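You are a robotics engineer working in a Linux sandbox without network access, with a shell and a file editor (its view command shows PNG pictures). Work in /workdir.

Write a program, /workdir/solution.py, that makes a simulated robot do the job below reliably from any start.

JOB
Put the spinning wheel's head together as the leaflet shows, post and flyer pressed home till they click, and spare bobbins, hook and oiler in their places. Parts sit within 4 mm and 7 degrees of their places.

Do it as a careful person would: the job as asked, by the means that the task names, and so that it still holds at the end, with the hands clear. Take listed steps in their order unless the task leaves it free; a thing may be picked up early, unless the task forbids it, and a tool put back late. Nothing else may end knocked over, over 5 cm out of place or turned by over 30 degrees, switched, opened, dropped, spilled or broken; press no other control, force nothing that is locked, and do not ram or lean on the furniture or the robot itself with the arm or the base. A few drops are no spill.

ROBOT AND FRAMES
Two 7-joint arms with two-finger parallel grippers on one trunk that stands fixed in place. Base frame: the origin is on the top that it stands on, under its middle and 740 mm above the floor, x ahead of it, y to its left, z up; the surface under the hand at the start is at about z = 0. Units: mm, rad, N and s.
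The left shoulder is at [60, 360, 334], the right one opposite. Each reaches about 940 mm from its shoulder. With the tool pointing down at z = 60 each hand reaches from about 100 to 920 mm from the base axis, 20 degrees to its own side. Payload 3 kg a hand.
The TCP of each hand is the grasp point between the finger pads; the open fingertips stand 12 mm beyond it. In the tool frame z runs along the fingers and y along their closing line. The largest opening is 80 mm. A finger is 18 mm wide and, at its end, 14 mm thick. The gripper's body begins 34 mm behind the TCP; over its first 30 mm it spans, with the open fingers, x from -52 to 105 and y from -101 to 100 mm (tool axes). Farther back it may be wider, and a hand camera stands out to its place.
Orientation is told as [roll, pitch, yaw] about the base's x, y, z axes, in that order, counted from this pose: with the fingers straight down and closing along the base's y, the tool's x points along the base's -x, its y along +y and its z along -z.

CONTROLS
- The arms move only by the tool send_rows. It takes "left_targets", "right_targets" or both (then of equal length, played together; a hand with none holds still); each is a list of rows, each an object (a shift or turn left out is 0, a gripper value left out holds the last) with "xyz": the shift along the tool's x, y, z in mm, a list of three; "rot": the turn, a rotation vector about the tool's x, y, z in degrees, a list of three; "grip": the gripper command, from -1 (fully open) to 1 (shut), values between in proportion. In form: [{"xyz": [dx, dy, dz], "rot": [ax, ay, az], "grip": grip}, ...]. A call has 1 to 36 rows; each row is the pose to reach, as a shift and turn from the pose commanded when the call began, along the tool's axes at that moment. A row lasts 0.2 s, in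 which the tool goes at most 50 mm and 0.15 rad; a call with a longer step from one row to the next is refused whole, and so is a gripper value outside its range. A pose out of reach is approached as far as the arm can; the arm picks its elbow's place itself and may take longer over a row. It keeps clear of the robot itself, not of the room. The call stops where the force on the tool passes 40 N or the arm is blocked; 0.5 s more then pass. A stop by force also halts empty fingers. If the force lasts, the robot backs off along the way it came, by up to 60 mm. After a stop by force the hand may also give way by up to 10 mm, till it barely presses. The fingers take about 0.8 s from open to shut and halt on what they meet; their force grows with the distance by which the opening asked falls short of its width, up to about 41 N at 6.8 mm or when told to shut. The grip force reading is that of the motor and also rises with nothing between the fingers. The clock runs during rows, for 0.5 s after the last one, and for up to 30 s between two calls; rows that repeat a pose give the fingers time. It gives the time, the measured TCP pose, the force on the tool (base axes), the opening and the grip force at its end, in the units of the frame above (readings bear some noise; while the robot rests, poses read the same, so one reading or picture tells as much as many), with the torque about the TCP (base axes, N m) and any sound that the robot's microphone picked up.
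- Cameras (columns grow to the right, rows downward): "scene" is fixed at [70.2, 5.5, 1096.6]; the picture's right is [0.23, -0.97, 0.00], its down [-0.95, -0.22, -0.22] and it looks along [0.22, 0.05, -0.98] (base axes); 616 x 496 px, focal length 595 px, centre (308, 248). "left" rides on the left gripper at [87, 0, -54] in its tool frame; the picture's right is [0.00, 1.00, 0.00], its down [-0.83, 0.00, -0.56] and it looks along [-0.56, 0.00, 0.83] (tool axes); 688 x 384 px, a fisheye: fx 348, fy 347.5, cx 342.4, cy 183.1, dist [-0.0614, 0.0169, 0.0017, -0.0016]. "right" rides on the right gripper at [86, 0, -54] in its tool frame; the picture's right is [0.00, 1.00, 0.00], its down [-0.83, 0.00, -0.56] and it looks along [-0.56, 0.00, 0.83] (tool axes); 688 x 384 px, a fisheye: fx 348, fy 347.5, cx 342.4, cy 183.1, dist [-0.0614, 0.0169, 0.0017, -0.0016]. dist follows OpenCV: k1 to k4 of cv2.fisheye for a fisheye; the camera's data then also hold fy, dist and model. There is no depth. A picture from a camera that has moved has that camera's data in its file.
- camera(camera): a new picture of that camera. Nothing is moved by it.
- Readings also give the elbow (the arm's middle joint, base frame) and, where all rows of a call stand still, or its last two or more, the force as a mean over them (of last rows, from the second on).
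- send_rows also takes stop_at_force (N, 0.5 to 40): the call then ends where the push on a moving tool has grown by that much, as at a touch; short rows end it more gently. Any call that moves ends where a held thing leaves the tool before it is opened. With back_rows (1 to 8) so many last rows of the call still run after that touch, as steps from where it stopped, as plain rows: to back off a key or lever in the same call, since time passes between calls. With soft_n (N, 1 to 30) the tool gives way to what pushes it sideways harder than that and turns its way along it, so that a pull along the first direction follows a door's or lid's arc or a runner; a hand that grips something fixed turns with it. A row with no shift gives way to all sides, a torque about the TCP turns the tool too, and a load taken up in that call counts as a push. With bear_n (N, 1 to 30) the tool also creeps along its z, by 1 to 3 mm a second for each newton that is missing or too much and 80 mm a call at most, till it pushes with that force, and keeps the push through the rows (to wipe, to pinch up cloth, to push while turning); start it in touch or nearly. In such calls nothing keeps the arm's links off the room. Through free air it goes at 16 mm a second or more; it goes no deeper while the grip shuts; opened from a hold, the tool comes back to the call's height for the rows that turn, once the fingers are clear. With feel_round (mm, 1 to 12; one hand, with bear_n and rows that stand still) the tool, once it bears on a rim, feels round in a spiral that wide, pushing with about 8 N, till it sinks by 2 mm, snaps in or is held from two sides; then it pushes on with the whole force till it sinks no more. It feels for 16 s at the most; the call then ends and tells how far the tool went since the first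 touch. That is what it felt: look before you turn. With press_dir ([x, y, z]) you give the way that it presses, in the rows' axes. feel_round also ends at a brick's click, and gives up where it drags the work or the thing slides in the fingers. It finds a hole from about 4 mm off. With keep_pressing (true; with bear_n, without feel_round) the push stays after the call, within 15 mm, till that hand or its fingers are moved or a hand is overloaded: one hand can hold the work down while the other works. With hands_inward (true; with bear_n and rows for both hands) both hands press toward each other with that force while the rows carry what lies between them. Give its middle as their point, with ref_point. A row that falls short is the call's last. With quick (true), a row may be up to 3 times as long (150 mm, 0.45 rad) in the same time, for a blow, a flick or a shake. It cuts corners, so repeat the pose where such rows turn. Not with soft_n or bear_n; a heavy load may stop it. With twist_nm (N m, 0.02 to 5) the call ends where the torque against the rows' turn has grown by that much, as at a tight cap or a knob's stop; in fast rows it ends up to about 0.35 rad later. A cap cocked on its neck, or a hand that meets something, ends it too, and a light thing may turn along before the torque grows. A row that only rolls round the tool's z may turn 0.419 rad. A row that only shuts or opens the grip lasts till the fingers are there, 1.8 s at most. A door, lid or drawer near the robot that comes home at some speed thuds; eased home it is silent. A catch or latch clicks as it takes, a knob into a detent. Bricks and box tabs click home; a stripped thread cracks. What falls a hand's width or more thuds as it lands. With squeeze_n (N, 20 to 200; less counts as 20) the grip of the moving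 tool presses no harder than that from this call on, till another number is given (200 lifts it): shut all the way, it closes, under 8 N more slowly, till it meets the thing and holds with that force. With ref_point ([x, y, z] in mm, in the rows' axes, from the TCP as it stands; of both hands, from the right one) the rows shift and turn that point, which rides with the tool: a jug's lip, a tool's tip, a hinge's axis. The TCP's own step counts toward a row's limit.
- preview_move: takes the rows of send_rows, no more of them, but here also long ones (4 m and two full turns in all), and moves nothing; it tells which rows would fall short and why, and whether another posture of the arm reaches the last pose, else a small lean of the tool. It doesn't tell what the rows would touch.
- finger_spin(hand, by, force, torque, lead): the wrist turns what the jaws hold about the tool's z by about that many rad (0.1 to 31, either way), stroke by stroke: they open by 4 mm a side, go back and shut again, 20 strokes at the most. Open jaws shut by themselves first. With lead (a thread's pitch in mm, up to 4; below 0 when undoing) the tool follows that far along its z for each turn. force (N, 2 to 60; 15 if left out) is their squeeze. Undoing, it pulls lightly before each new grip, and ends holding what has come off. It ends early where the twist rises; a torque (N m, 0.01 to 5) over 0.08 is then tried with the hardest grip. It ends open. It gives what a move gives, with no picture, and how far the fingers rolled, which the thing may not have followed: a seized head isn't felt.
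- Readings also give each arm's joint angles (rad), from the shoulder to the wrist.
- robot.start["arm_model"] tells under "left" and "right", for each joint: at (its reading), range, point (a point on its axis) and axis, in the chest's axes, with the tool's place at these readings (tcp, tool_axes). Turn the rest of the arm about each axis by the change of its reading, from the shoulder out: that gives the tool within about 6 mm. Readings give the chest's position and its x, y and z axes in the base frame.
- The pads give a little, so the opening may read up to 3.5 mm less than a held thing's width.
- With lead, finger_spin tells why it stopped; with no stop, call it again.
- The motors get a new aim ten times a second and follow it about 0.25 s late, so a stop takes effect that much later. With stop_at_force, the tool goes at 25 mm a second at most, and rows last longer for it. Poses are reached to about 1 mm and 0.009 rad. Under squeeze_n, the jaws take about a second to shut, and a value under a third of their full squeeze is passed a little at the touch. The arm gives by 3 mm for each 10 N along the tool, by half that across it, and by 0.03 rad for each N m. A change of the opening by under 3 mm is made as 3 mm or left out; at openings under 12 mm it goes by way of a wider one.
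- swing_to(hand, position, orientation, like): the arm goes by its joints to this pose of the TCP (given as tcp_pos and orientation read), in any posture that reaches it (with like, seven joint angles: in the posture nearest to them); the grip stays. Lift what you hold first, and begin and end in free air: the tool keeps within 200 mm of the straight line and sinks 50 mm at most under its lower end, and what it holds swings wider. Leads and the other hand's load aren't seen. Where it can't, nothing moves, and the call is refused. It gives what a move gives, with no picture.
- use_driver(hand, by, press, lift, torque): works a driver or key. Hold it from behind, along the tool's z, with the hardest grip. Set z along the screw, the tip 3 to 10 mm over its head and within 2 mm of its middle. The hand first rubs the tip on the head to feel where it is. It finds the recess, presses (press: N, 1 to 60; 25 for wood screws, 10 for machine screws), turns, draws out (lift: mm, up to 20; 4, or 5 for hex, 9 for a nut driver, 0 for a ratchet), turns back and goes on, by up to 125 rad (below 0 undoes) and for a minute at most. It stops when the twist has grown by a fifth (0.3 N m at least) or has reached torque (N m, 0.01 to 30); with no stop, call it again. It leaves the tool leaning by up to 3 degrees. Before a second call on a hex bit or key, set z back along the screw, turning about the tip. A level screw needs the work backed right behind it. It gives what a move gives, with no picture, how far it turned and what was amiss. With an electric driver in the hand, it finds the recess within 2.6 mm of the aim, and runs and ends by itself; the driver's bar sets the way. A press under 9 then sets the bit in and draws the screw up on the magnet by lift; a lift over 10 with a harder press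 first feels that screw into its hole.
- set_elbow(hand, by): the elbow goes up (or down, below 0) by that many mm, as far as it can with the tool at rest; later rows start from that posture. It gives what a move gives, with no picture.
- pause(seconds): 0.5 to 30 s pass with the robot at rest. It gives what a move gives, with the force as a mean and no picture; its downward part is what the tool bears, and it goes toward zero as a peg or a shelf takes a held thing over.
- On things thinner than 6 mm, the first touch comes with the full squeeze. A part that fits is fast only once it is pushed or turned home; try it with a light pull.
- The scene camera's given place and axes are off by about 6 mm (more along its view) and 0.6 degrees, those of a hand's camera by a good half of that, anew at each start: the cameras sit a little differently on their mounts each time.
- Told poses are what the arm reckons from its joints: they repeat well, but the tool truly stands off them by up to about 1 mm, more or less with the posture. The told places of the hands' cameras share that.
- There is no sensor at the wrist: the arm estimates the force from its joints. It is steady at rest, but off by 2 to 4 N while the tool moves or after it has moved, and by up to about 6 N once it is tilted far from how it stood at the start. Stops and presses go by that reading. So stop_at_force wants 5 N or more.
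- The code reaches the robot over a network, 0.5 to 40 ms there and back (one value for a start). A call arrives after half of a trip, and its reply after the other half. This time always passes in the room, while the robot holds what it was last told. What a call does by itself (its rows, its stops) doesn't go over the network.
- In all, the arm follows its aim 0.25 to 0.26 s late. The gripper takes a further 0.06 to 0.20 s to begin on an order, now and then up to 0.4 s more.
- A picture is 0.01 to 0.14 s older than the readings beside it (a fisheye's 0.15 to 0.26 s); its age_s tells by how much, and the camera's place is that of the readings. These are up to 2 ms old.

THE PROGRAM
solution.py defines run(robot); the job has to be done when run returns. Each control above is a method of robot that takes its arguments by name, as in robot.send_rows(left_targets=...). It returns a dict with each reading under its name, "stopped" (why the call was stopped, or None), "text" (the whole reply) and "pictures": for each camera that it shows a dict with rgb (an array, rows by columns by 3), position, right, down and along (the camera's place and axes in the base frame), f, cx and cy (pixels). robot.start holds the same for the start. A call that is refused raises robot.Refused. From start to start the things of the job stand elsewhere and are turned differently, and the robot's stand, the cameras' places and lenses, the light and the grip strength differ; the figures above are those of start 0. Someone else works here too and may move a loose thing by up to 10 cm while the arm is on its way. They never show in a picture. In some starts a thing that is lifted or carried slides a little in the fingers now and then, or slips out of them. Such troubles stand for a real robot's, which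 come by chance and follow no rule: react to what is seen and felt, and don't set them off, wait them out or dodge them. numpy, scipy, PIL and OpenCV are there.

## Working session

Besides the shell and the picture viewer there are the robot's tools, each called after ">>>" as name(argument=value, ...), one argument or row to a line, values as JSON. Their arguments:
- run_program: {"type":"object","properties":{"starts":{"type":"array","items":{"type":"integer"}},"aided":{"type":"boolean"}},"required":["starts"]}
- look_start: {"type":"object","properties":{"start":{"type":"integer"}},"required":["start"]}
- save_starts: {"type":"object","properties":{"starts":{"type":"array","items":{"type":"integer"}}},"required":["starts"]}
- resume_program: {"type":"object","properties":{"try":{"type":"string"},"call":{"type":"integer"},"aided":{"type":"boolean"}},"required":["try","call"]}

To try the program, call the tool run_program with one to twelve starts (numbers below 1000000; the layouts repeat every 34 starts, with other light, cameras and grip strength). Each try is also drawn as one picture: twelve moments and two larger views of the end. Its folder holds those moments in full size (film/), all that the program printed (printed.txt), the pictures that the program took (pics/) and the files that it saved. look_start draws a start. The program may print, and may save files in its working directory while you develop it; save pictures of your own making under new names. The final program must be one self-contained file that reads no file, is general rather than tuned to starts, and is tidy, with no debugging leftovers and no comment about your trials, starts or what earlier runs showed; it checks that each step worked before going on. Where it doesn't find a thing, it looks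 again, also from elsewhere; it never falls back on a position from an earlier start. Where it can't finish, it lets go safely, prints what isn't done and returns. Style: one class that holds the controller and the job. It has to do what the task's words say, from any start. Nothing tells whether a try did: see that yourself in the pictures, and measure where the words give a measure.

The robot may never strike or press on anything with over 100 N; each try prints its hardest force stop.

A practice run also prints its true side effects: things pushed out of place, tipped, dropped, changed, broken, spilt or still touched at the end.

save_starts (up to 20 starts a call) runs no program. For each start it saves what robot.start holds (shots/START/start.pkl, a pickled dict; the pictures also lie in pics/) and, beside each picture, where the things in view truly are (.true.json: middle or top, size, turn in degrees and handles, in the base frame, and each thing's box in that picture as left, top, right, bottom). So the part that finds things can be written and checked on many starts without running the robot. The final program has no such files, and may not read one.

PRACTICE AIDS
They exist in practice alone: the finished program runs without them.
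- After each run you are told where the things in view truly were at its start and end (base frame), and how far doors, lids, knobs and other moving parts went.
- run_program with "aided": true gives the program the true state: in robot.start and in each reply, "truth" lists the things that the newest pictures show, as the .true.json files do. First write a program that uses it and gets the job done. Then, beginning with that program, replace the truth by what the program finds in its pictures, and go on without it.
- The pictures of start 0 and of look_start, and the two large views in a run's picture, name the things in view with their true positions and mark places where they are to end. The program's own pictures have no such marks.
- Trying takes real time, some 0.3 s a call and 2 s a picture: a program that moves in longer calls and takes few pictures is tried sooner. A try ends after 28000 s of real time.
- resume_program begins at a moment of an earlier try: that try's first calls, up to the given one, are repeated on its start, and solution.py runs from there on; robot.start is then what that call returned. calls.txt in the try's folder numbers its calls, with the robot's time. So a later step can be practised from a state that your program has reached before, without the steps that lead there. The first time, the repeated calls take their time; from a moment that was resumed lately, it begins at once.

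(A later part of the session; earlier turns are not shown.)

```bash
cd /workdir/my; cat src/6_tfind.py
```

```text
    # ------------------------------------------------------------ finding

    def group(self, name):
        return [name] + [part for part, (carrier, _) in self.on.items() if carrier == name]

    def model_of(self, name, parts=None):
        """The model of a thing with all that it carries, or with some of those parts."""
        parts = self.group(name)[1:] if parts is None else parts
        return combined([(np.eye(4), MODELS[name])] + [(self.on[part][1], MODELS[part]) for part in parts])

    def move(self, name, pose):
        """Note a new pose of a thing, and with it those of the parts that it carries."""
        self.at[name] = pose
        self.at.update({part: pose @ self.on[part][1] for part in self.group(name)[1:]})

    def forget(self, name):
        for thing in self.group(name):
            self.at.pop(thing, None)

    def points_of(self, name):
        return carry(self.at[name], fill(MODELS[name].solids, 30)[:, :3])

    def overhead(self, views, masks, grid, stuff, z):
        """For each view a map of how much the spots at a height look like a stuff, and one of how well it shows them."""
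        maps = []
        for view, mask in zip(views, masks):
            points = (spot(inverse(self.eye(view)), (0, 0, z)) + grid @ self.eye(view)[:2, :3]).astype(np.float32)
            pixels = project(view, points)
            tint = sample(np.dstack([view.tint - self.table_tint[view.camera], mask.astype(np.float32)]), pixels)
            weight = in_picture(view, pixels) * (1 - tint[..., 2]) * view.focal[0] ** 2 / np.sum(points ** 2, -1)
            maps.append((likeness(tint[..., :2], stuff), np.minimum(weight, 0.7)))
        return np.float32(maps).swapaxes(0, 1)

    def matches(self, name, views, area, level, without):
        """Where in an area the colours in the views best match a thing that rests at a level: scores, rests and poses."""
        def within_and_beside(like, weight):
            """Maps of how much a spot speaks for a match that covers it, and against one beside it; unseen spots speak against."""
            total = weight.sum(0) + 0.08
            return np.sum(like * weight, 0) / total, ((np.sum(np.sqrt(like) * weight, 0) + 0.06) / total) ** 2

        model = self.model_of(name)
        size = np.ptp(fill(model.solids, 9)[:, :3], axis=0).max() + 18
        cell = float(np.clip(size / 30, 3, 8))
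        grid, found = chart(area, cell), []
        if not grid.size:
            return found
        masks = [silhouettes(view, self.eye(view), self.bodies(view, without) + [(np.eye(4), drawn_in(self.keep_out))]) for view in views]
        for tilt, roll in RESTS[name]:
            rest = resting(model, tilt, roll)
            layers = template(model, rest, cell)
            maps = [within_and_beside(*self.overhead(views, masks, grid, stuff, level + z)) for stuff, z, _, _ in layers]
            for yaw in yaws(name, tilt, 6 if size > 200 else 12):
                score = 0
                for (_, _, points, weights), pair in zip(layers, maps):
                    cells = np.rint(points @ turn(Z, yaw)[:2, :2].T / cell).astype(int)
                    span = np.abs(cells).max()
                    kernel = np.zeros((2 * span + 1,) * 2, np.float32)
                    np.add.at(kernel, tuple((cells + span).T), weights)
                    for like, half in zip(pair, (kernel.clip(min=0), kernel.clip(max=0))):
                        score = score + cv2.filter2D(like, -1, half, borderType=cv2.BORDER_CONSTANT)
                peaks = np.argwhere((score == cv2.dilate(score, np.ones((9, 9)))) & (score > 0.1))
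                found += [(score[i, k], (tilt, roll, level), shift(*grid[i, k], level) @ turn(Z, yaw) @ rest) for i, k in peaks]
        return found

    def edge_matches(self, name, view, area, top):
        """Where on the base or a board the edges in a view best match a part, whatever its colour: scores, rests and poses."""
        eye, model, level, found = self.eye(view), MODELS[name], TOPS[top], []
        tiles = chart([(30 - half, half + 20) for half in MODELS[top].solids[0].half[:2]], 76).reshape(-1, 2)
        tiles = [tile for tile in carry(self.at[top], np.c_[tiles, np.full(len(tiles), level)])
                 if all(low - 20 < v < high + 20 for v, (low, high) in zip(tile, area))
                 and np.linalg.norm(tile - spot(eye)) < 520 and in_picture(view, project(view, spot(inverse(eye), tile)))]
        if not tiles:
            return found
        rims = np.zeros(view.image.shape[:2], np.uint8)
        rims[tuple(self.traced(view, eye, MODELS[top], self.at[top], pack([])).pixels.round().astype(int).T[::-1])] = 1
        maps = edge_maps(view, silhouettes(view, eye, self.bodies(view, [name, *TOPS])) | (cv2.dilate(rims, np.ones((5, 5))) > 0))
        steps = chart(((-38, 38), (-38, 38)), 3.5).reshape(-1, 2) @ self.at[top][:2, :2].T
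        for tilt, roll in RESTS[name]:
            rest = resting(model, tilt, roll)
            for tile, yaw in product(tiles, yaws(name, tilt, 10)):
                T = shift(*tile) @ turn(Z, yaw) @ rest
                line = self.traced(view, eye, model, T, pack([]), 5)
                columns, rows = project(view, line.seen + (steps @ eye[:2, :3])[:, None]).round().astype(int).transpose(2, 0, 1)
                sides = np.rint(np.arctan2(line.normals[:, 1], line.normals[:, 0]) * 12 / np.pi).astype(int) % 12
                edges = maps[sides, rows.clip(0, maps.shape[1] - 1), columns.clip(0, maps.shape[2] - 1)]
                scores = edges @ line.weight / (line.weight.sum() + 8)
                found.append((scores.max(), (tilt, roll, level), shift(*steps[scores.argmax()]) @ T))
        return found

    def ground(self, without):
        """The low solids on which a part may have come to lie since the work began."""
        solids = pack([(T, MODELS[name].solids) for name, T in self.at.items() if name not in without and self.first_at])
        return pick_out(solids, extents(solids)[1] < 60)

    def sifted(self, name, found):
        """The best and most different among matches, let down on what lies under them: scores, poses, and whether they are raised."""
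        group, model = self.group(name), self.model_of(name)
        inner = fill(model.solids, 9)[:, :3]
        size = np.ptp(inner, axis=0).max() + 18
        ignored = group if name in PARTS else self.at
        ground, known, kept = self.ground(ignored), self.obstacles(ignored, margin=False), []
        for score, rest, T in sorted(found, key=lambda match: -match[0])[:900]:
            if kept and score < 0.5 * kept[0][0]:
                break
            raised = rest[2] > 0 or distances(ground, carry(T, inner)).min(initial=0) < 0
            rivals = [np.linalg.norm(carry(T, inner) - points, axis=1).max() for _, kind, points, _ in kept if kind == (rest, raised)]
            if len(rivals) < (3 if raised else 6) and min(rivals, default=size) > 0.45 * size:
                pose = settled(model, T, ground) if raised else T
                rise = spot(pose, middle_of(model))[2] - spot(T, middle_of(model))[2]
                on_table = all(low + 15 < v < high - 15 for v, (low, high) in zip(spot(pose, middle_of(model)), self.top))
                if on_table and -0.8 * rest[2] <= rise < 20 and distances(known, carry(pose, inner)).min() > -3:
                    kept.append((score, (rest, raised), carry(T, inner), pose))
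        return [(score, pose, raised) for score, (_, raised), _, pose in kept]

    def guesses(self, name, views, area):
        """Likely poses of a thing; once work is under way, a part may lie on the base or a board."""
        group, size = self.group(name), np.ptp(fill(MODELS[name].solids, 9)[:, :3], axis=0).max() + 18
        tops = [top for top in TOPS if top in self.first_at and name in PARTS]
        found = self.matches(name, views, area, 0, group)
        for top in tops:
            near = np.array([np.clip(span, *limits) for span, limits in zip(around(self.points_of(top), size / 2), area)])
            found += [match for share in (0.5, 1) for match in self.matches(name, views, near, share * TOPS[top], group + tops)]
        return self.sifted(name, found)

    def colouring(self, item):
        """From 0 to 1, how well the colours in its views agree with those of a match."""
        own, likes = pack([(item.pose, item.model.solids)]), [0.0]
        for view, solid in product(item.views, item.model.solids):
            eye, balls = self.eye(view), fill([solid], 4)
            points = carry(item.pose, balls[:, :3])
            points += balls[:, 3:] * unit(spot(eye) - points)
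            pixels = project(view, carry(inverse(eye), points))
            shown = in_picture(view, pixels) & ~hidden(own, spot(eye), points, 3) & ~hidden(pack(self.bodies(view, item.names)), spot(eye), points)
            likes += list(likeness(sample(view.tint, pixels[shown]) - self.table_tint[view.camera], solid.stuff))
        return np.mean(likes)

    def rated(self, name, views, score, pose, raised):
        """A guess, moved onto the edges in some views and rated by how well it lies on them."""
        model = self.model_of(name)
        middle = spot(pose, middle_of(model))
        item = sought(self.group(name), model, pose, (8, 8, 2 * raised, 3 * raised, 3 * raised, 8), shift(*middle))
        item.guess, item.score, item.raised, item.views = pose, score, raised, self.showing(middle, views)
        blur = 6 * item.views[-1].focal[0] / np.linalg.norm(spot(item.views[-1].told) - middle) * (1 if name in PARTS else 2)
        self.fit([item], item.views, np.geomspace(max(blur, 3), 1.8, 5))
        item.rating = np.sqrt(score) * item.support * item.count / (item.count + 25) * (1 - 0.1 * raised)
        return item

    def polished(self, name, item):
        """The best match from a few more guesses about one; an outline easily sticks to the wrong side of a thin rod."""
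        for _ in range(12):
            if item.support < 0.7:
                jolt = item.axes @ shift(*self.random.normal(0, 4, 2)) @ turn(Z, self.random.normal(0, 4)) @ inverse(item.axes)
                item = max(item, self.rated(name, item.views, item.score, jolt @ item.guess, item.raised), key=lambda item: item.rating)
        return item

    def by_edges(self, name, views, area):
        """Matches for a part on the base or a board of its own colour, each looked for in the newest view that shows it."""
        found = [match for top in TOPS for match in next(filter(None, (self.edge_matches(name, view, area, top) for view in views[::-1])), [])]
        for guess in self.sifted(name, found):
            item = self.rated(name, views, *guess)
            colouring = self.colouring(item)
            item.score, item.rating = item.score * colouring, item.rating * np.sqrt(colouring)
            yield item

    def find(self, name, views, area=None, expected=()):
        """The poses in which some views may show a thing with what it carries, as matched items, the best first."""
        guesses = self.guesses(name, views, area or self.top)
        guesses += [(score, T @ roll, raised) for score, T, raised in guesses[:3] for roll in ANY_ROLL[2:12:2] if name == 'post' and abs(T[2, 2]) > 0.9]
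        guesses += [(max(guesses[0][0] if guesses else 0, 0.35), pose, raised) for pose, raised in expected]
        items = [self.rated(name, views, *guess) for guess in guesses]
        if self.first_at and name in PARTS and all(item.rating < 1.3 * SURE for item in items):
            items += self.by_edges(name, views, area or self.top)
        items.sort(key=lambda item: -item.rating)
        if name in PARTS and items and items[0].support < 0.7:
            items[:3] = [self.polished(name, item) for item in items[:3]]
        fair = sorted((item for item in items if item.rating > 0.12), key=lambda item: -item.rating)
        ties = sum(item.rating > 0.82 * fair[0].rating for item in fair)
        return sorted(fair[:ties], key=lambda item: -item.rating * (self.colouring(item) + 0.1)) + fair[ties:]

    def grounded(self, name, item):
        """The pose of a match; one that has sunk into what it lies on, or floats a little above it, is made to rest there."""
        seats = [spot(self.at[board] @ seats[name]) for board, seats in SEATS.items() if name in seats]
        if not item.raised or any(np.linalg.norm(spot(item.pose) - seat) < 7 for seat in seats):
            return item.pose
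        rested, points = copy(item), fill(item.model.solids, 9)[:, :3]
        rested.pose, rested.sigma = settled(item.model, item.pose, self.ground([name])), item.sigma * (0.5, 0.5, 0, 0, 0, 0.5)
        self.fit([rested], item.views, (5, 3, 2, 1.8))
        rise = np.abs(carry(rested.pose, points) - carry(item.pose, points))[:, 2].max()
        return rested.pose if rise < 11 and rested.support > 0.75 * item.support else item.pose

    def glimpse(self, name, views):
        """Note the best match for a thing, if there is a fair one."""
        for item in self.find(name, views)[:1]:
            if item.rating > 0.15:
                self.move(name, item.pose)
        return name in self.at

    def showing(self, point, views):
        """The three views that show a point largest."""
        def size(view):
            seen = spot(inverse(self.eye(view)), point)
            return in_picture(view, project(view, seen), 10) * view.focal[0] / np.linalg.norm(seen)
        return sorted(views, key=size)[-3:]

    def calibrate(self, views):
        """Match the large things and the cameras' places on their mounts together."""
        names = [*TOPS, 'red bobbin', 'green bobbin']
        items = [sought([name], MODELS[name], self.at[name], (15, 15, 0, 0, 0, 3), shift(*spot(self.at[name]))) for name in names]
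        self.fit(items, views, (12, 8, 5, 3, 2, 1.5), calibrate=True)
        for name, item in zip(TOPS, items):
            self.move(name, item.pose)

    def map_table(self, views):
        """Find how far the table reaches, with the wall behind it, and fence off the leaflets and whatever else is not of this job."""
        cell, self.keep_out = 10, []
        grid = chart(TABLE, cell)
        masks = [silhouettes(view, self.eye(view), self.bodies(view)) for view in views]
        like, weight = self.overhead(views, masks, grid, 'table', 0)
        bare = np.max(like * (weight > 0.05), 0) > 0.5
        depths = np.max(ndimage.binary_opening(bare, np.ones((5, 3))) * grid[..., 0], 0)
        sides = grid[0, depths > 0, 1]
        wall = max(np.percentile(depths[depths > 0], 90), NEAREST_WALL)
        self.top = (0, wall), (sides.min(), sides.max() + cell)
        self.room = surroundings(wall, *self.top[1])
        other = ~bare & (weight.max(0) > 0.1) & (grid[..., 0] < wall - cell)
        other &= (grid[..., 1] > sides.min()) & (grid[..., 1] < sides.max() - 30)
        paper = np.max(self.overhead(views, masks, grid, 'paper', 0)[0] * (weight > 0.05), 0) > 0.5
        sheets, count = ndimage.label(ndimage.binary_opening(ndimage.binary_closing(other & paper, np.ones((3, 3))), np.ones((3, 3))))
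        for label in range(1, count + 1):
            sheet = sheets == label
            columns = np.flatnonzero(sheet.any(0))
            x, y = grid[np.argmax(sheet[:, columns], 0), columns].T
            if len(columns) > 15 and np.median(x) > 350:
                slope, offset = theilslopes(x, y)[:2]
                ends = np.array([(offset + slope * v - cell, v, 0) for v in y[np.abs(x - offset - slope * y) < 2 * cell][[0, -1]]])
                self.keep_out += easel(frame(ends.mean(0), Z, (1, -slope, 0)), np.linalg.norm(ends[1] - ends[0]) + 3 * cell)
        things = self.obstacles(table=False)
        other &= distances(things, np.c_[grid.reshape(-1, 2), np.full(other.size, 10)]).min(1).reshape(other.shape) > 15
        blobs, _ = ndimage.label(ndimage.uniform_filter((other & (grid[..., 0] > 100)).astype(float), 8) > 0.72)
        for label in np.flatnonzero(np.bincount(blobs.ravel()) > 75)[1:]:
            middle, (length, width), yaw = cv2.minAreaRect(grid[blobs == label])
            self.keep_out.append(slab(length + 70, width + 70, 105, 'other', at=shift(*middle) @ turn(Z, yaw)))
        self.dbg_map = bare, other, paper  #DBG

    def sweep(self, offset):
        """Views from high above all along the table, from places that are shifted by an offset."""
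        views = []
        for hand, y, roll in SWEEP:
            arm = self.arms[hand]
            options = [(ahead, up, more) for ahead in (0, 40, 80) for up in (0, 50) for more in (0, 20, -20)]
            tools = np.array([frame(np.add((330 + ahead, y, 470 + up), offset), -Z, Y) @ turn(Z, roll + more)
                              for ahead, up, more in options]) @ inverse(CAMERA_MOUNT)
            costs = np.abs(options) @ (1 / 40, 1 / 50, 1 / 10)
            with suppress(Setback):
                if not arm.load:
                    self.reach(self.stations(arm, tools[:, None], costs, self.tool_balls(arm.width), self.obstacles(), 20))
                    views.append(self.snap(hand))
        return views + [self.snap('scene')]

    def look(self, points, distance, unlike=(), arms=None, without=()):
        """A view of some points from a free hand."""
        return self.snap(self.reach(self.viewpoints(arms or self.free_arms(), points, distance, without, unlike)).arm.hand)

    def survey(self):
        """Find all things, and learn how the cameras sit."""
        self.on = {part: (board, T) for board, seats in SEATS.items() for part, T in seats.items()}
        self.keep_out = [box((0, 800), (-2000, 2000), (0, 170), 'other'), box((470, 800), (-2000, 2000), (0, 280), 'other')]
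        views, unknown = [], self.keep_out
        for offset in (0, 0, 0), (50, 120, 0), (-40, -120, 0):
            self.keep_out = unknown
            views += self.sweep(offset)
            self.keep_out = []
            if all([name in self.at or self.glimpse(name, views) for name in TOPS]):
                break
        else:
            raise Setback('the base or a board is not to be seen')
        self.calibrate(views)
        self.map_table(views)
        loose = [name for name in PARTS if name not in self.on]
        for name in loose:
            self.glimpse(name, views)
        for hand, board in (('right', 'bobbin board'), ('left', 'spindle board')):
            close = []
            for name in ('base', board, 'base'):
                with suppress(Setback):
                    close.append(self.look(self.points_of(name), 250, close, [self.arms[hand]], self.group(name)))
            views += close
        self.calibrate(views)
        self.map_table(views)
        for name in loose:
            with suppress(Setback):
                self.locate(name, views)

    def inspect(self, name, item, views):
        """Look at a match from close by, from up to three sides; give the best match there, and add the views to the others."""
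        close = []
        for count in range(3):
            self.move(name, item.pose)
            points = self.points_of(name)
            with suppress(Setback):
                close.append(self.look(points, 200 if name in PARTS else 300, close, without=self.group(name)))
            self.forget(name)
            if close:
                item = next(iter(self.find(name, close, around(points, 30), [(item.pose, item.raised)])), None)
            if not item or (count and not 0.6 * SURE < item.rating < SURE) or (item.rating > 1.4 * SURE and not item.raised):
                break
        views += close
        return item

    def search(self, name, views, last, expected):
        """The pose of a thing, made sure of from close by; go on to further views, first about its last place, until it is found."""
        tried, best = [], None
        for attempt in range(5):
            if attempt > 2:
                views += self.sweep(self.random.uniform((-120, -130, -90), (60, 130, 0)))
            elif attempt or not views:
                with suppress(Setback):
                    views.append(self.look(last * (1, 1, 0) + (110 + 50 * attempt) * np.array([X, Y, -X, -Y]), 330 + 50 * attempt, views[-2:]))
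            for item in self.find(name, views, None, expected) if views else ():
                middle = spot(item.pose, middle_of(item.model))
                if all(np.linalg.norm(middle - other) > 25 for other in tried) and (item.rating > 0.2 or attempt > 1):
                    tried.append(middle)
                    item = self.inspect(name, item, views)
                    if item and (not best or item.rating > best.rating):
                        best = item
                    if (best and best.rating > SURE) or len(tried) > 2 * attempt + 1:
                        break
            if best and best.rating > SURE - 0.025 * attempt:
                return self.grounded(name, best)
        raise Setback(f'the {name} is not to be found')

    def locate(self, name, views=()):
        """Find a thing anew. A part may be where it was, where it was taken from, or on its way in."""
        before = self.at.get(name)
        last = self.lost_at if before is None else spot(before)
        expected = [] if views else [(T, name in PARTS) for T in (before, self.taken_from.get(name)) if T is not None]
        if name in PARTS and not views and np.linalg.norm(last - spot(self.at['base'], mouth(name))) < 170:
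            expected += [(self.place_of(name) @ short_of(name, mm), True) for mm in np.arange(0, PARTS[name].entry if name in ON_AXLE else 1, 10)]
        self.on.pop(name, None)
        self.forget(name)
        try:
            self.move(name, self.search(name, list(views), last, expected))
        finally:
            if name in TOPS and name not in self.at:
                self.move(name, before)
```

```bash
cd /workdir/my; cat src/8_do.py
```

```text
    # ------------------------------------------------------------ taking and setting down

    def refit(self, name, views):
        """Match the base or a board anew; it counts as shifted only if that matches better."""
        firm = [part for part in self.group(name)[1:] if name != 'base' or part not in ON_AXLE]
        pose, model = levelled(self.at[name]), self.model_of(name, firm)
        still, shifted = (sought([name, *firm], model, pose, (far, far, 0.2, 0.05, 0.05, far / 2.5), pose) for far in (0.6, 5))
        self.fit([still], views, (3.5, 2, 1.5))
        self.fit([shifted], views, (16, 10, 6, 3.5, 2, 1.5))
        item = shifted if shifted.support > 1.12 * still.support + 0.04 and shifted.count > 60 else still
        if item.count > 60 and item.support < SEEN:
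            return False
        self.move(name, item.pose)
        return True

    def track_base(self, views):
        """Match the base anew; if it is no longer about where it was, look for it."""
        if not self.refit('base', views):
            self.draw_back()
            self.locate('base')
            raise Setback('the base had moved')

    def match_held(self, arm, views, sideways):
        """The best match of a held part; only a view from the side shows how it has slid or turned between the fingers."""
        end_on = abs(arm.grip[:3, 2] @ unit(spot(CAMERA_MOUNT))) > 0.93
        slide, lean = (3, 4) if sideways else (1.2, 0.02 if end_on else 1.2)
        sag, items = -unit(arm.tool[2, :3] * (1, 0, 1)), []
        for slid, turned in product((0, 5, 10), (0, 4, -4, 9, -9, 16, -16, 25, -25)):
            pose = shift(*slid * sag) @ turn(Y, turned) @ arm.grip
            items.append(sought([arm.load], MODELS[arm.load], pose, (slide, 0.4, slide, 0.5, lean, 0.5), np.eye(4), arm.hand))
            self.fit(items[-1:], views, (10, 6, 3.5, 2, 1.5))
            if not sideways or items[0].evidence > 0.65:
                break
        return max(items, key=lambda item: item.evidence * (1.1 if item is items[0] else 1))

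    def watch(self, arm):
        """Views from a hand, and from the other one if it stands by."""
        other = self.other(arm)
        return [self.snap(each.hand) for each in ((arm, other) if other.watching or other.way_out else (arm,))]

    def take_aim(self, arm):
        """Match a held part and the base about its way in, each against the other; tell whether the part matched well."""
        name, views = arm.load, self.watch(arm)
        self.track_base(views)
        match, parts, pairs = self.match_held(arm, views, self.other(arm).watching), GOES_ON.get(name, []), []
        for offset in [(0, 0), *2.2 * ANY_ROLL[::4, :2, 0]]:
            pose = levelled(self.at['base']) @ shift(*offset)
            base = sought(['base', *parts], self.model_of('base', parts), pose, (2, 2, 0.6, 0.1, 0.1, 0.3), pose @ shift(*mouth(name)))
            base.focus = mouth(name)
            pairs.append((copy(match), base))
            self.fit(pairs[-1], views, (6, 4, 3, 2, 1.5))
        held, base = max(pairs, key=lambda pair: (pair[0].evidence + pair[1].evidence) * (1.05 if pair is pairs[0] else 1))
        if base.support > SEEN:
            self.move('base', base.pose)
        if held.support > SEEN:
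            arm.grip = held.pose
        slip = untwist(arm.grip @ arm.hold.pose)
        if np.linalg.norm(slip[:3]) > 7 or np.degrees(np.linalg.norm(slip[3:])) > 8:
            arm.hold = arm.hold._replace(pose=inverse(arm.grip))
            raise Setback(f'the {name} has shifted in the fingers')
        return held.support > 1.3 * SEEN

    def recheck(self, name, view):
        """Match a part anew from close by; if it is not there, look for its board or for itself."""
        board, before = self.on.get(name, (None,))[0], self.at[name]
        if not board or self.refit(board, [view]):
            item = sought([name], MODELS[name], self.at[name], (3, 3, 0.5, 0.7, 0.7, 3), shift(*spot(self.at[name])))
            self.fit([item], [view], (4, 2.5, 1.5) if board else (9, 6, 3.5, 2, 1.5))
            if item.support > SEEN:
                self.at[name] = item.pose
            if item.evidence > SEEN:
                return
        if board:
            self.locate(board)
        if not board or np.linalg.norm(spot(self.at[name]) - spot(before)) < 4:
            self.locate(name)
        raise Setback(f'the {name} had moved')

    def take(self, arm, name, hold):
        path, before = self.reach(self.pick_stations(arm, name, hold), width=opening(hold)).path, self.at[name]
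        self.recheck(name, self.snap(arm.hand))
        path = self.at[name] @ inverse(before) @ path
        arm.aim, arm.way_out = arm.tool, [path[0]]
        if not self.send(arm, path[1:3], stop_at_force=14):
            arm.aim = arm.tool
            self.send(arm, [path[3]], stop_at_force=10)
        miss = spot(inverse(arm.tool) @ path[3])
        if np.linalg.norm(miss) > 3:
            self.give_up_grip(arm, name, f'the fingers met something beside the {name}')
        self.jaws(arm, 0, squeeze_n=PARTS[name].squeeze)
        if not -4 < arm.width - hold.width < (2 if hold.askew is None else 14):
            self.jaws(arm, opening(hold))
            self.give_up_grip(arm, name, f'the fingers did not close on the {name}')
        miss = spot(inverse(arm.tool) @ path[3])
        arm.load, arm.hold, arm.grip = name, hold._replace(askew=None), shift(miss[0], 0, miss[2]) @ inverse(hold.pose)
        self.taken_from[name] = self.at[name]
        self.on.pop(name, None)
        self.forget(name)
        arm.way_out = [path[4]]
        self.withdraw(arm)
        if arm.width > hold.width + 2:
            self.jaws(arm, 0, squeeze_n=PARTS[name].squeeze)
        if arm.width > hold.width + 2:
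            self.send(arm, [path[3]], stop_at_force=8)
            self.let_go(arm, 25)
            self.give_up_grip(arm, name, f'the {name} sat askew in the fingers')

    def give_up_grip(self, arm, name, reason):
        """Draw back from a part that the fingers missed, and see how it lies now."""
        self.withdraw(arm)
        if name not in self.on:
            self.locate(name)
        raise Setback(reason)

    def withdraw(self, arm):
        way, arm.way_out = arm.way_out, []
        if way and self.send(arm, way):
            raise Setback(f'the {arm.hand} hand was stopped as it drew back')

    def let_go(self, arm, clear):
        name, arm.load = arm.load, None
        self.jaws(arm, min(arm.hold.width + clear, 80))
        self.at[name] = arm.tool @ arm.grip
        arm.way_out = [arm.aim @ shift(z=-50)]

    def shed(self, arm):
        """After a slip the part may still hang in the fingers, even if they shut: lower the hand and open it wide."""
        arm.slipped, start = False, arm.tool
        self.jaws(arm, 0, squeeze_n=20)
        width, room = min(arm.width + 40, 80), 2 if arm.width > 0.4 else 60
        solids, balls, way, low = self.obstacles(), self.tool_balls(width), arm.joints[None], start
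        for tool in subdivide([start, shift(z=-600) @ start], 8):
            way = follow(arm, way[0], [tool])
            if (way is None or not self.at_ease(arm, way, solids, self.other(arm).joints)
                    or clearance(solids, carry(tool[None], balls[:, :3]), balls[:, 3], 70)[0] < room):
                break
            low = tool
        self.send(arm, [low], stop_at_force=7)
        self.jaws(arm, width)
        arm.way_out = [start] + arm.way_out

    def set_down(self, arm, pose, fall):
        """Put what a hand holds down in a pose, from which it may fall a little."""
        name, self.at[arm.load] = arm.load, pose
        stations = list(islice(self.pick_stations(arm, name, arm.hold), 4))
        self.forget(name)
        path = self.reach(station._replace(path=station.path[[4, 3]], joints=station.joints[[4, 3]]) for station in stations).path
        arm.way_out = [path[0]]
        if not self.send(arm, [shift(z=14) @ path[1]], stop_at_force=12):
            self.send(arm, [shift(z=-1.5) @ path[1]], step=2, stop_at_force=6)
        self.let_go(arm, 14)
        self.at[name] = shift(z=-fall) @ path[1] @ inverse(arm.hold.pose)
        self.withdraw(arm)
        self.recheck(name, self.snap(arm.hand))

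    def drag(self, name, handle, holds, pose):
        """Grip a thing by a handle and draw it to another pose without lifting it."""
        change, ways = pose @ inverse(self.at[name]), []
        for hold in holds:
            tools = self.at[handle] @ PARTS[handle].turns @ hold.pose
            paths = np.stack([tools @ shift(z=-55), tools @ shift(z=-20), tools], 1)
            for arm in self.free_arms():
                balls, others = self.tool_balls(opening(hold)), self.obstacles(self.group(name))
                for station in islice(self.stations(arm, paths, self.tilt_costs(tools), balls, self.obstacles(), 0.3), 3):
                    onward = change @ station.path[::-1]
                    way = follow(arm, station.joints[-1], onward)
                    if way is not None and self.at_ease(arm, way, others, RESTING):
                        ways.append(station._replace(index=hold))
        station = self.reach(sorted(ways, key=lambda station: station.cost), width=opening(holds[0]))
        arm, before = station.arm, self.at['base']
        self.track_base([self.snap(arm.hand)])
        path = self.at['base'] @ inverse(before) @ station.path
        arm.aim, arm.way_out = arm.tool, [path[0]]
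        if self.send(arm, path[1:], stop_at_force=12):
            raise Setback(f'the fingers met something beside the {handle}')
        self.jaws(arm, 0, squeeze_n=200)
        gripped = arm.width > station.index.width - 4
        if gripped:
            self.send(arm, [pose @ inverse(self.at[name]) @ path[2]], step=6, stop_at_force=20)
            self.move(name, arm.tool @ inverse(path[2]) @ self.at[name])
        self.jaws(arm, opening(station.index))
        arm.way_out = [arm.aim @ shift(z=-55)]
        self.withdraw(arm)
        if not gripped:
            raise Setback(f'the fingers did not close on the {handle}')

    def shove(self, name):
        """Make room about a part by pushing it, or the base or a board that it lies beside, with shut fingertips."""
        def meets(station):
            gaps = clearance(self.obstacles(), carry(station.path[:4], balls[:, :3]), balls[:, 3])
            return gaps[:2].min() > 1 and gaps[2:].min() < -2

        points, balls = self.points_of(name), self.tool_balls(0)
        near = [top for top in TOPS if distances(pack([(self.at[top], MODELS[top].solids)]), points).min() < 60 and points[:, 2].min() < TOPS[top]]
        for _, thing, face, far, pose in sorted((push for thing in [name] + near for push in self.pushes(thing, name)), key=lambda push: -push[0]):
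            stations = merge(*(self.push_stations(arm, face, far, [thing], margin=1.5, spins=range(0, 360, 45)) for arm in self.free_arms()),
                             key=lambda station: station.cost)
            with suppress(NoPlan):
                station = self.reach(filter(meets, stations), width=0)
                break
        else:
            raise NoPlan(f'there is no way to make room about the {name}')
        arm, station.arm.way_out = station.arm, [station.path[0]]
        if not self.send(arm, [station.path[1]], stop_at_force=10):
            if not self.send(arm, [station.path[-1]], stop_at_force=14):
                self.move(thing, pose)
            back = shift(*-8 * face[:3, 2]) @ arm.tool
            arm.way_out = [back, shift(z=45) @ back]
        self.withdraw(arm)
        for each in dict.fromkeys((thing, name)):
            self.locate(each)

    def move_aside(self, name, grasps, wanted, fall=0, clear_of=None):
        """Set a part down elsewhere, taking it first unless it is in a hand."""
        arm, hold, pose = self.detour(name, grasps, wanted, fall, clear_of)
        if not arm.load:
            self.take(arm, name, hold)
        self.set_down(arm, pose, fall)

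    def make_way(self, name, grasps):
        """Change something so that a part can be brought to its place: move a part in the way, the part itself or the base."""
        def clear_away(other, fall=0):
            self.move_aside(other, self.grasps(other), list(self.fitting_grasps(other)), fall, spot(self.at[name]))

        def shift_base(grasps):
            if 'post' not in self.group('base'):
                raise NoPlan(f'no hand can bring the {name} to its place')
            self.drag('base', 'post', POST_HANDLES, self.better_base(name, grasps))

        def give_up_margin():
            if self.cramped or distances(pack([(np.eye(4), self.keep_out)]), self.points_of(name)).min(initial=40) > 35:
                raise NoPlan(f'the {name} is not at a fence')
            self.cramped = True

        wanted = list(self.fitting_grasps(name))
        if not wanted:
            return shift_base(None)
        blockers = [(other, freed) for other, freed in self.blockers(name) if len(freed) > len(grasps)]
        remedies = [partial(clear_away, other) for other, freed in blockers if any(self.placings(name, freed))]
        remedies += [partial(self.move_aside, name, grasps, wanted)] + [partial(clear_away, other) for other, _ in blockers]
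        remedies += [partial(self.move_aside, name, grasps, wanted, fall) for fall in FALLS[1:]] + [partial(shift_base, grasps)] * bool(grasps)
        remedies += [partial(self.move_aside, name, grasps, [], fall) for fall in FALLS] + [give_up_margin, partial(self.shove, name)]
        self.first_that_works(remedies, f'no hand can take the {name}')

    def first_that_works(self, steps, complaint):
        for step in steps:
            with suppress(NoPlan):
                return step()
        raise NoPlan(complaint)

    def lay_aside(self, arm):
        """Set down what a hand holds, if possible so that it can be taken anew for its place."""
        if arm.load:
            steps = [partial(self.move_aside, arm.load, [(0, arm, arm.hold)], wanted, fall)
                     for fall in FALLS for wanted in (list(self.fitting_grasps(arm.load)), [])]
            self.first_that_works(steps, f'there is nowhere to set the {arm.load} down')

    def fetch(self, name):
        """Get a part into a hand, and give a station from which it can be put in its place."""
        for _ in range(4):
            grasps = self.grasps(name)
            for hold, station in islice(self.placings(name, grasps), 1):
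                self.take(station.arm, name, hold)
                return station
            self.make_way(name, grasps)
        raise Setback(f'there is no way to bring the {name} to its place')

    # ------------------------------------------------------------ putting in place

    def back_spindle(self, stations, beside):
        """Push the spindle home with shut fingertips and leave them there."""
        station = self.reach(stations, beside, 0)
        arm = station.arm
        for leg, options in enumerate(({'stop_at_force': 14}, {'stop_at_force': 16, 'step': 6})):
            arm.way_out = list(station.path[leg::-1])
            if self.send(arm, [station.path[(1, -1)[leg]]], **options):
                self.spindle_in_doubt = True
                raise Setback('the fingers met something on their way to the whorl')
        self.note_spindle(0)

    def short(self, name):
        """How far a part on the axle is short of its place."""
        return short_of(name, 1)[2, 3] * spot(inverse(PLACES[name]) @ self.on[name][1])[2]

    def note_spindle(self, out):
        """Note how far the spindle stands out; as it goes in, it takes along what is on it."""
        way = max(self.short('spindle') - out, 0)
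        self.on.update({part: ('base', self.on[part][1] @ short_of(part, way)) for part in THREADED if part in self.group('base')})
        self.on['spindle'] = 'base', PLACES['spindle'] @ short_of('spindle', out)
        self.move('base', self.at['base'])

    def gauge_spindle(self):
        """See how far the spindle stands out of the post."""
        views = []
        for _ in range(3):
            views.append(self.look(carry(self.place_of('spindle'), np.linspace(0, -90 * Z, 5)), 220, views, without=['spindle']))
            self.track_base(views)
            place = self.place_of('spindle')
            items = [sought(['spindle'], MODELS['spindle'], place @ short_of('spindle', mm), (1, 1, 4, 1, 1, 0.1), place) for mm in range(0, 110, 5)]
            for item in items:
                self.fit([item], views, (5, 3, 2, 1.5))
            best = max(items, key=lambda item: item.evidence)
            if best.support > 1.2 * SEEN:
                self.spindle_in_doubt = False
                return self.note_spindle(max(-spot(inverse(place) @ best.pose)[2], 0))
        raise Setback('the whorl is not to be seen')

    def observe(self, station):
        """Bring the other hand to where it sees a held part and its way in from the side, if it can get there."""
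        arm, other = station.arm, self.other(station.arm)
        part, goal, heights = arm.tool @ arm.grip, spot(self.at['base'], mouth(arm.load)), fill(MODELS[arm.load].solids)[:, 2]
        points = np.vstack([carry(part, np.linspace(heights.min() * Z, heights.max() * Z, 6)),
                            np.linspace(spot(part, PARTS[arm.load].tip * Z), goal, 5)[:-1]])
        side = arm.tool[:3, 1] * np.sign(arm.tool[:3, 1] @ (other.shoulder - goal)) + 0.6 * Z
        for distance in (210, 350):
            with suppress(Setback):
                self.reach(self.viewpoints([other], points, distance, facing=side, partner=station.joints[[0, 4, 6]], beside=arm), True)
                other.watching = True
                return

    def sight(self, station, wary):
        """Take aim; when wary, or when the part does not look as it should, with the other hand watching."""
        arm, other = station.arm, self.other(station.arm)
        if wary or not self.take_aim(arm):
            if not other.watching and not other.way_out:
                self.observe(station)
            self.take_aim(arm)

    def enter(self, arm, roll, offsets):
        """Feel a held part's tip into its hole or onto its pin; give the pose in which it will be home, or None."""
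        name, entry = arm.load, PARTS[arm.load].entry
        for offset in offsets:
            goal = self.place_of(name) @ roll @ shift(*offset)
            before, within = (goal @ short_of(name, mm) @ inverse(arm.grip) for mm in (entry + 4, entry - 8))
            if not self.send(arm, [before], stop_at_force=12):
                self.send(arm, [within], step=2, stop_at_force=7)
            went = np.linalg.norm(spot(arm.tool) - spot(within)) < 3
            if went and name in ON_AXLE:
                place = self.place_of(name)
                self.track_base(self.watch(arm))
                went = abs(spot(inverse(place) @ self.place_of(name))[2]) < 3
            if went:
                return goal
            self.send(arm, [before])
        return None

    def press_home(self, arm, way, most, backer=None):
        """Push on in short steps until the part clicks; a hand that backs it comes to meet it, so that the spindle stays home."""
        for _ in range(16):
            if backer and not self.clicked:
                self.send(backer, [shift(*-1.2 * way) @ backer.aim])
            if self.clicked or -arm.force @ way > most or self.send(arm, [shift(*(1.0 if backer else 1.5) * way) @ arm.aim]):
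                break
        if not self.clicked:
            raise Setback(f'the {arm.load} did not click')

    def ease_off(self, arm, way):
        """Take the push off a part."""
        for _ in range(3):
            if -arm.force @ way > 4:
                self.send(arm, [shift(*0.3 * (arm.force @ way) * way) @ arm.aim])

    def share_end_play(self, arm, way):
        """Pull the flyer lightly till the whorl bears on the post, then leave the spindle's end play on both sides of it."""
        self.send(arm, [shift(*-5.5 * way) @ arm.tool], step=2)
        self.withdraw(self.other(arm))
        self.send(arm, [shift(*2.2 * way) @ arm.aim])

    def line_up(self, arm, planned):
        """Bring a held part before its place and aim it, with the other hand behind the spindle if it is to go on that."""
        name, self.other(arm).watching = arm.load, False
        station = self.reach([station for _, station in self.placings(name, [(0, arm, arm.hold)])] or planned)
        if name not in THREADED or self.setbacks:
            self.sight(station, self.setbacks or name in ('post', 'spindle'))
        if name in THREADED:
            try:
                self.back_spindle(self.backings(station), True)
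            except NoPlan:
                self.spindle_in_doubt = self.may_go_unbacked(name)
                if not self.spindle_in_doubt:
                    self.park(arm)
                    self.back_spindle(self.backings(station), True)
                    self.reach([station], beside=True)
            self.take_aim(arm)
        return station

    def find_way_in(self, arm, station):
        """Go by sight, then by feel, until the tip of a held part is in; give the pose in which the part will be home.

        Unless a hand backs it, the base slides at each miss, so there is one probe to a look: toward the camera or away.
        """
        name, roll = arm.load, PARTS[arm.load].turns[station.index]
        for attempt, offsets in enumerate(PROBES):
            if attempt:
                self.sight(station, True)
            if name in ON_AXLE and not self.other(arm).way_out:
                to_camera = unit(spot(inverse(arm.grip) @ CAMERA_MOUNT)[:2])
                offsets = [NUDGES[(attempt + len(PROBES) * self.setbacks) % len(NUDGES)] * to_camera]
            arm.aim, arm.way_out = arm.tool, [station.path[0]]
            goal = self.enter(arm, roll, offsets)
            if goal is not None:
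                return goal
        raise Setback(f'the {name} did not find its way in')

    def feed_spindle(self, arm, goal):
        """Push the spindle on in short stages, and stop if it binds and takes the base along; tell how far it stands out."""
        other, place = self.other(arm), self.place_of('spindle')
        for out in np.linspace(SHAFT - 8, arm.hold.early, int((SHAFT - arm.hold.early) / 9))[1:]:
            stopped = self.send(arm, [goal @ short_of('spindle', out) @ inverse(arm.grip)], step=4, stop_at_force=9)
            seen = self.refit('base', [self.snap(other.hand if other.watching else arm.hand)])
            if stopped or not seen or abs(spot(inverse(place) @ self.place_of('spindle'))[2]) > 4:
                break
        out = max(-spot(inverse(self.place_of('spindle')) @ arm.tool @ arm.grip)[2], 0)
        if out > SHAFT - 30:
            raise Setback('the spindle stuck on its way in')
        return out

    def push_in(self, arm, goal):
        """Push a part that has entered as far as the fingers can take it; tell how far short of its place that is."""
        name, early = arm.load, arm.hold.early
        way, end = -goal[:3, 2], goal @ short_of(name, early) @ inverse(arm.grip)
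        beyond = -4 if name == 'flyer' else 0 if early or name in THREADED else 2
        self.send(arm, [shift(*beyond * way) @ end], step=4, stop_at_force=9)
        if name == 'post':
            self.press_home(arm, way, 34)
        elif name == 'flyer':
            self.press_home(arm, way, 28, self.other(arm))
            self.share_end_play(arm, way)
        elif (spot(end) - spot(arm.tool)) @ way > (4 if name in THREADED else max(11 - early, 4)):
            raise Setback(f'the {name} stuck on its way in')
        if name in THREADED:
            return early
        self.ease_off(arm, way)
        return 0

    def put(self, arm, planned=()):
        """Bring the part in a hand to its place and let it go there."""
        name, station = arm.load, self.line_up(arm, planned)
        self.clicked = False
        goal = self.find_way_in(arm, station)
        short = self.feed_spindle(arm, goal) if name == 'spindle' else self.push_in(arm, goal)
        self.withdraw(self.other(arm))
        self.let_go(arm, 8)
        self.withdraw(arm)
        for part in ahead_of(name):
            if self.short(part) > short:
                self.on[part] = 'base', PLACES[part] @ short_of(part, short)
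        self.on[name] = 'base', PLACES[name] @ short_of(name, short)
        self.move('base', self.at['base'])
        self.confirm(name, arm)

    def in_place(self, name, view):
        """Whether a view shows a part in its place."""
        if not self.refit('base', [view]):
            return False
        item = sought([name], MODELS[name], self.at[name], (0.5, 0.5, 3, 1, 1, 0.1), self.at[name])
        self.fit([item], [view], (5, 3, 2, 1.5))
        return item.support > SEEN and abs(spot(inverse(self.at[name]) @ item.pose)[2]) < 4

    def confirm(self, name, arm):
        """Make sure that a part is where it was put, looking again from elsewhere if need be."""
        views = [self.snap(arm.hand)]
        for _ in range(2):
            if self.in_place(name, views[-1]):
                return
            with suppress(Setback):
                views.append(self.look(self.points_of(name), 200, views, without=[name]))
        if not self.in_place(name, views[-1]):
            self.locate('base')
            self.locate(name)
            if not self.has_arrived(name):
                raise Setback(f'the {name} did not stay in its place')

    def has_arrived(self, name):
        """Whether a part that was looked for is in its place, or so far along the axle that it can be pushed home."""
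        off = inverse(self.place_of(name)) @ self.at[name]
        short = short_of(name, 1)[2, 3] * off[2, 3]
        allowed = PARTS[name].entry - 12 if name in ON_AXLE else 4
        if np.hypot(*off[:2, 3]) < 4 and angle(off[:3, 2], Z) < 7 and -4 < short < allowed:
            if self.clicked or name not in ('post', 'flyer'):
                self.on[name] = 'base', PLACES[name] @ short_of(name, max(short, 0) * (name in ON_AXLE))
        return name in self.group('base')

    def assemble(self, name):
        """Put a part in its place, going on from whatever a setback has left."""
        for arm in self.arms.values():
            if arm.load and (arm.load != name or not any(self.placings(name, [(0, arm, arm.hold)]))):
                self.lay_aside(arm)
            elif self.setbacks % 3 == 2:
                with suppress(NoPlan):
                    self.lay_aside(arm)
        holders = {arm.load: arm for arm in self.arms.values()}
        for part in PARTS:
            if part not in self.at and part not in holders:
                self.locate(part)
        with suppress(NoPlan):
            self.seat_spindle()
        if name in holders:
            self.put(holders[name])
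        elif not self.has_arrived(name):
            station = self.fetch(name)
            self.put(station.arm, [station])

    def seat_spindle(self):
        """If the spindle stands out, push it home by its whorl, or else draw it home by its tip."""
        if self.spindle_in_doubt:
            self.gauge_spindle()
        if 'spindle' in self.group('base') and self.short('spindle') > 3:
            try:
                self.back_spindle(merge(*(self.whorl_stations(arm) for arm in self.free_arms()), key=lambda station: station.cost), False)
                self.draw_back()
            except NoPlan:
                self.drag('spindle', 'spindle', SHAFT_HANDLES, self.place_of('spindle'))
                self.note_spindle(0)

    # ------------------------------------------------------------ the whole job

    def draw_back(self):
        for arm in self.arms.values():
            with suppress(Setback, Slip):
                if arm.slipped:
                    self.shed(arm)
                self.withdraw(arm)

    def see_to(self, name):
        """Put one part in its place; whatever goes wrong, draw back and try again."""
        self.cramped = False
        for self.setbacks in range(TRIES):
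            try:
                if name not in self.group('base'):
                    self.assemble(name)
                return self.seat_spindle()
            except Exception as trouble:
                print(f'Setback with the {name}: {trouble}.')
                self.draw_back()
        raise Setback(f'the {name} could not be put in its place')

    def work(self):
        try:
            self.survey()
            self.first_at = dict(self.at)
            for name in PARTS:
                self.see_to(name)
        except Setback as trouble:
            print(f'Stopped: {trouble}.')
        for step, arm in product((self.lay_aside, self.make_room), self.arms.values()):
            self.draw_back()
            with suppress(Setback, Slip):
                step(arm)
        missing = [name for name in PARTS if name not in self.group('base')]
        print('Not done: ' + ', '.join(missing) + '.' if missing else 'The head is put together.')


def run(robot):
    Job(robot).work()
```

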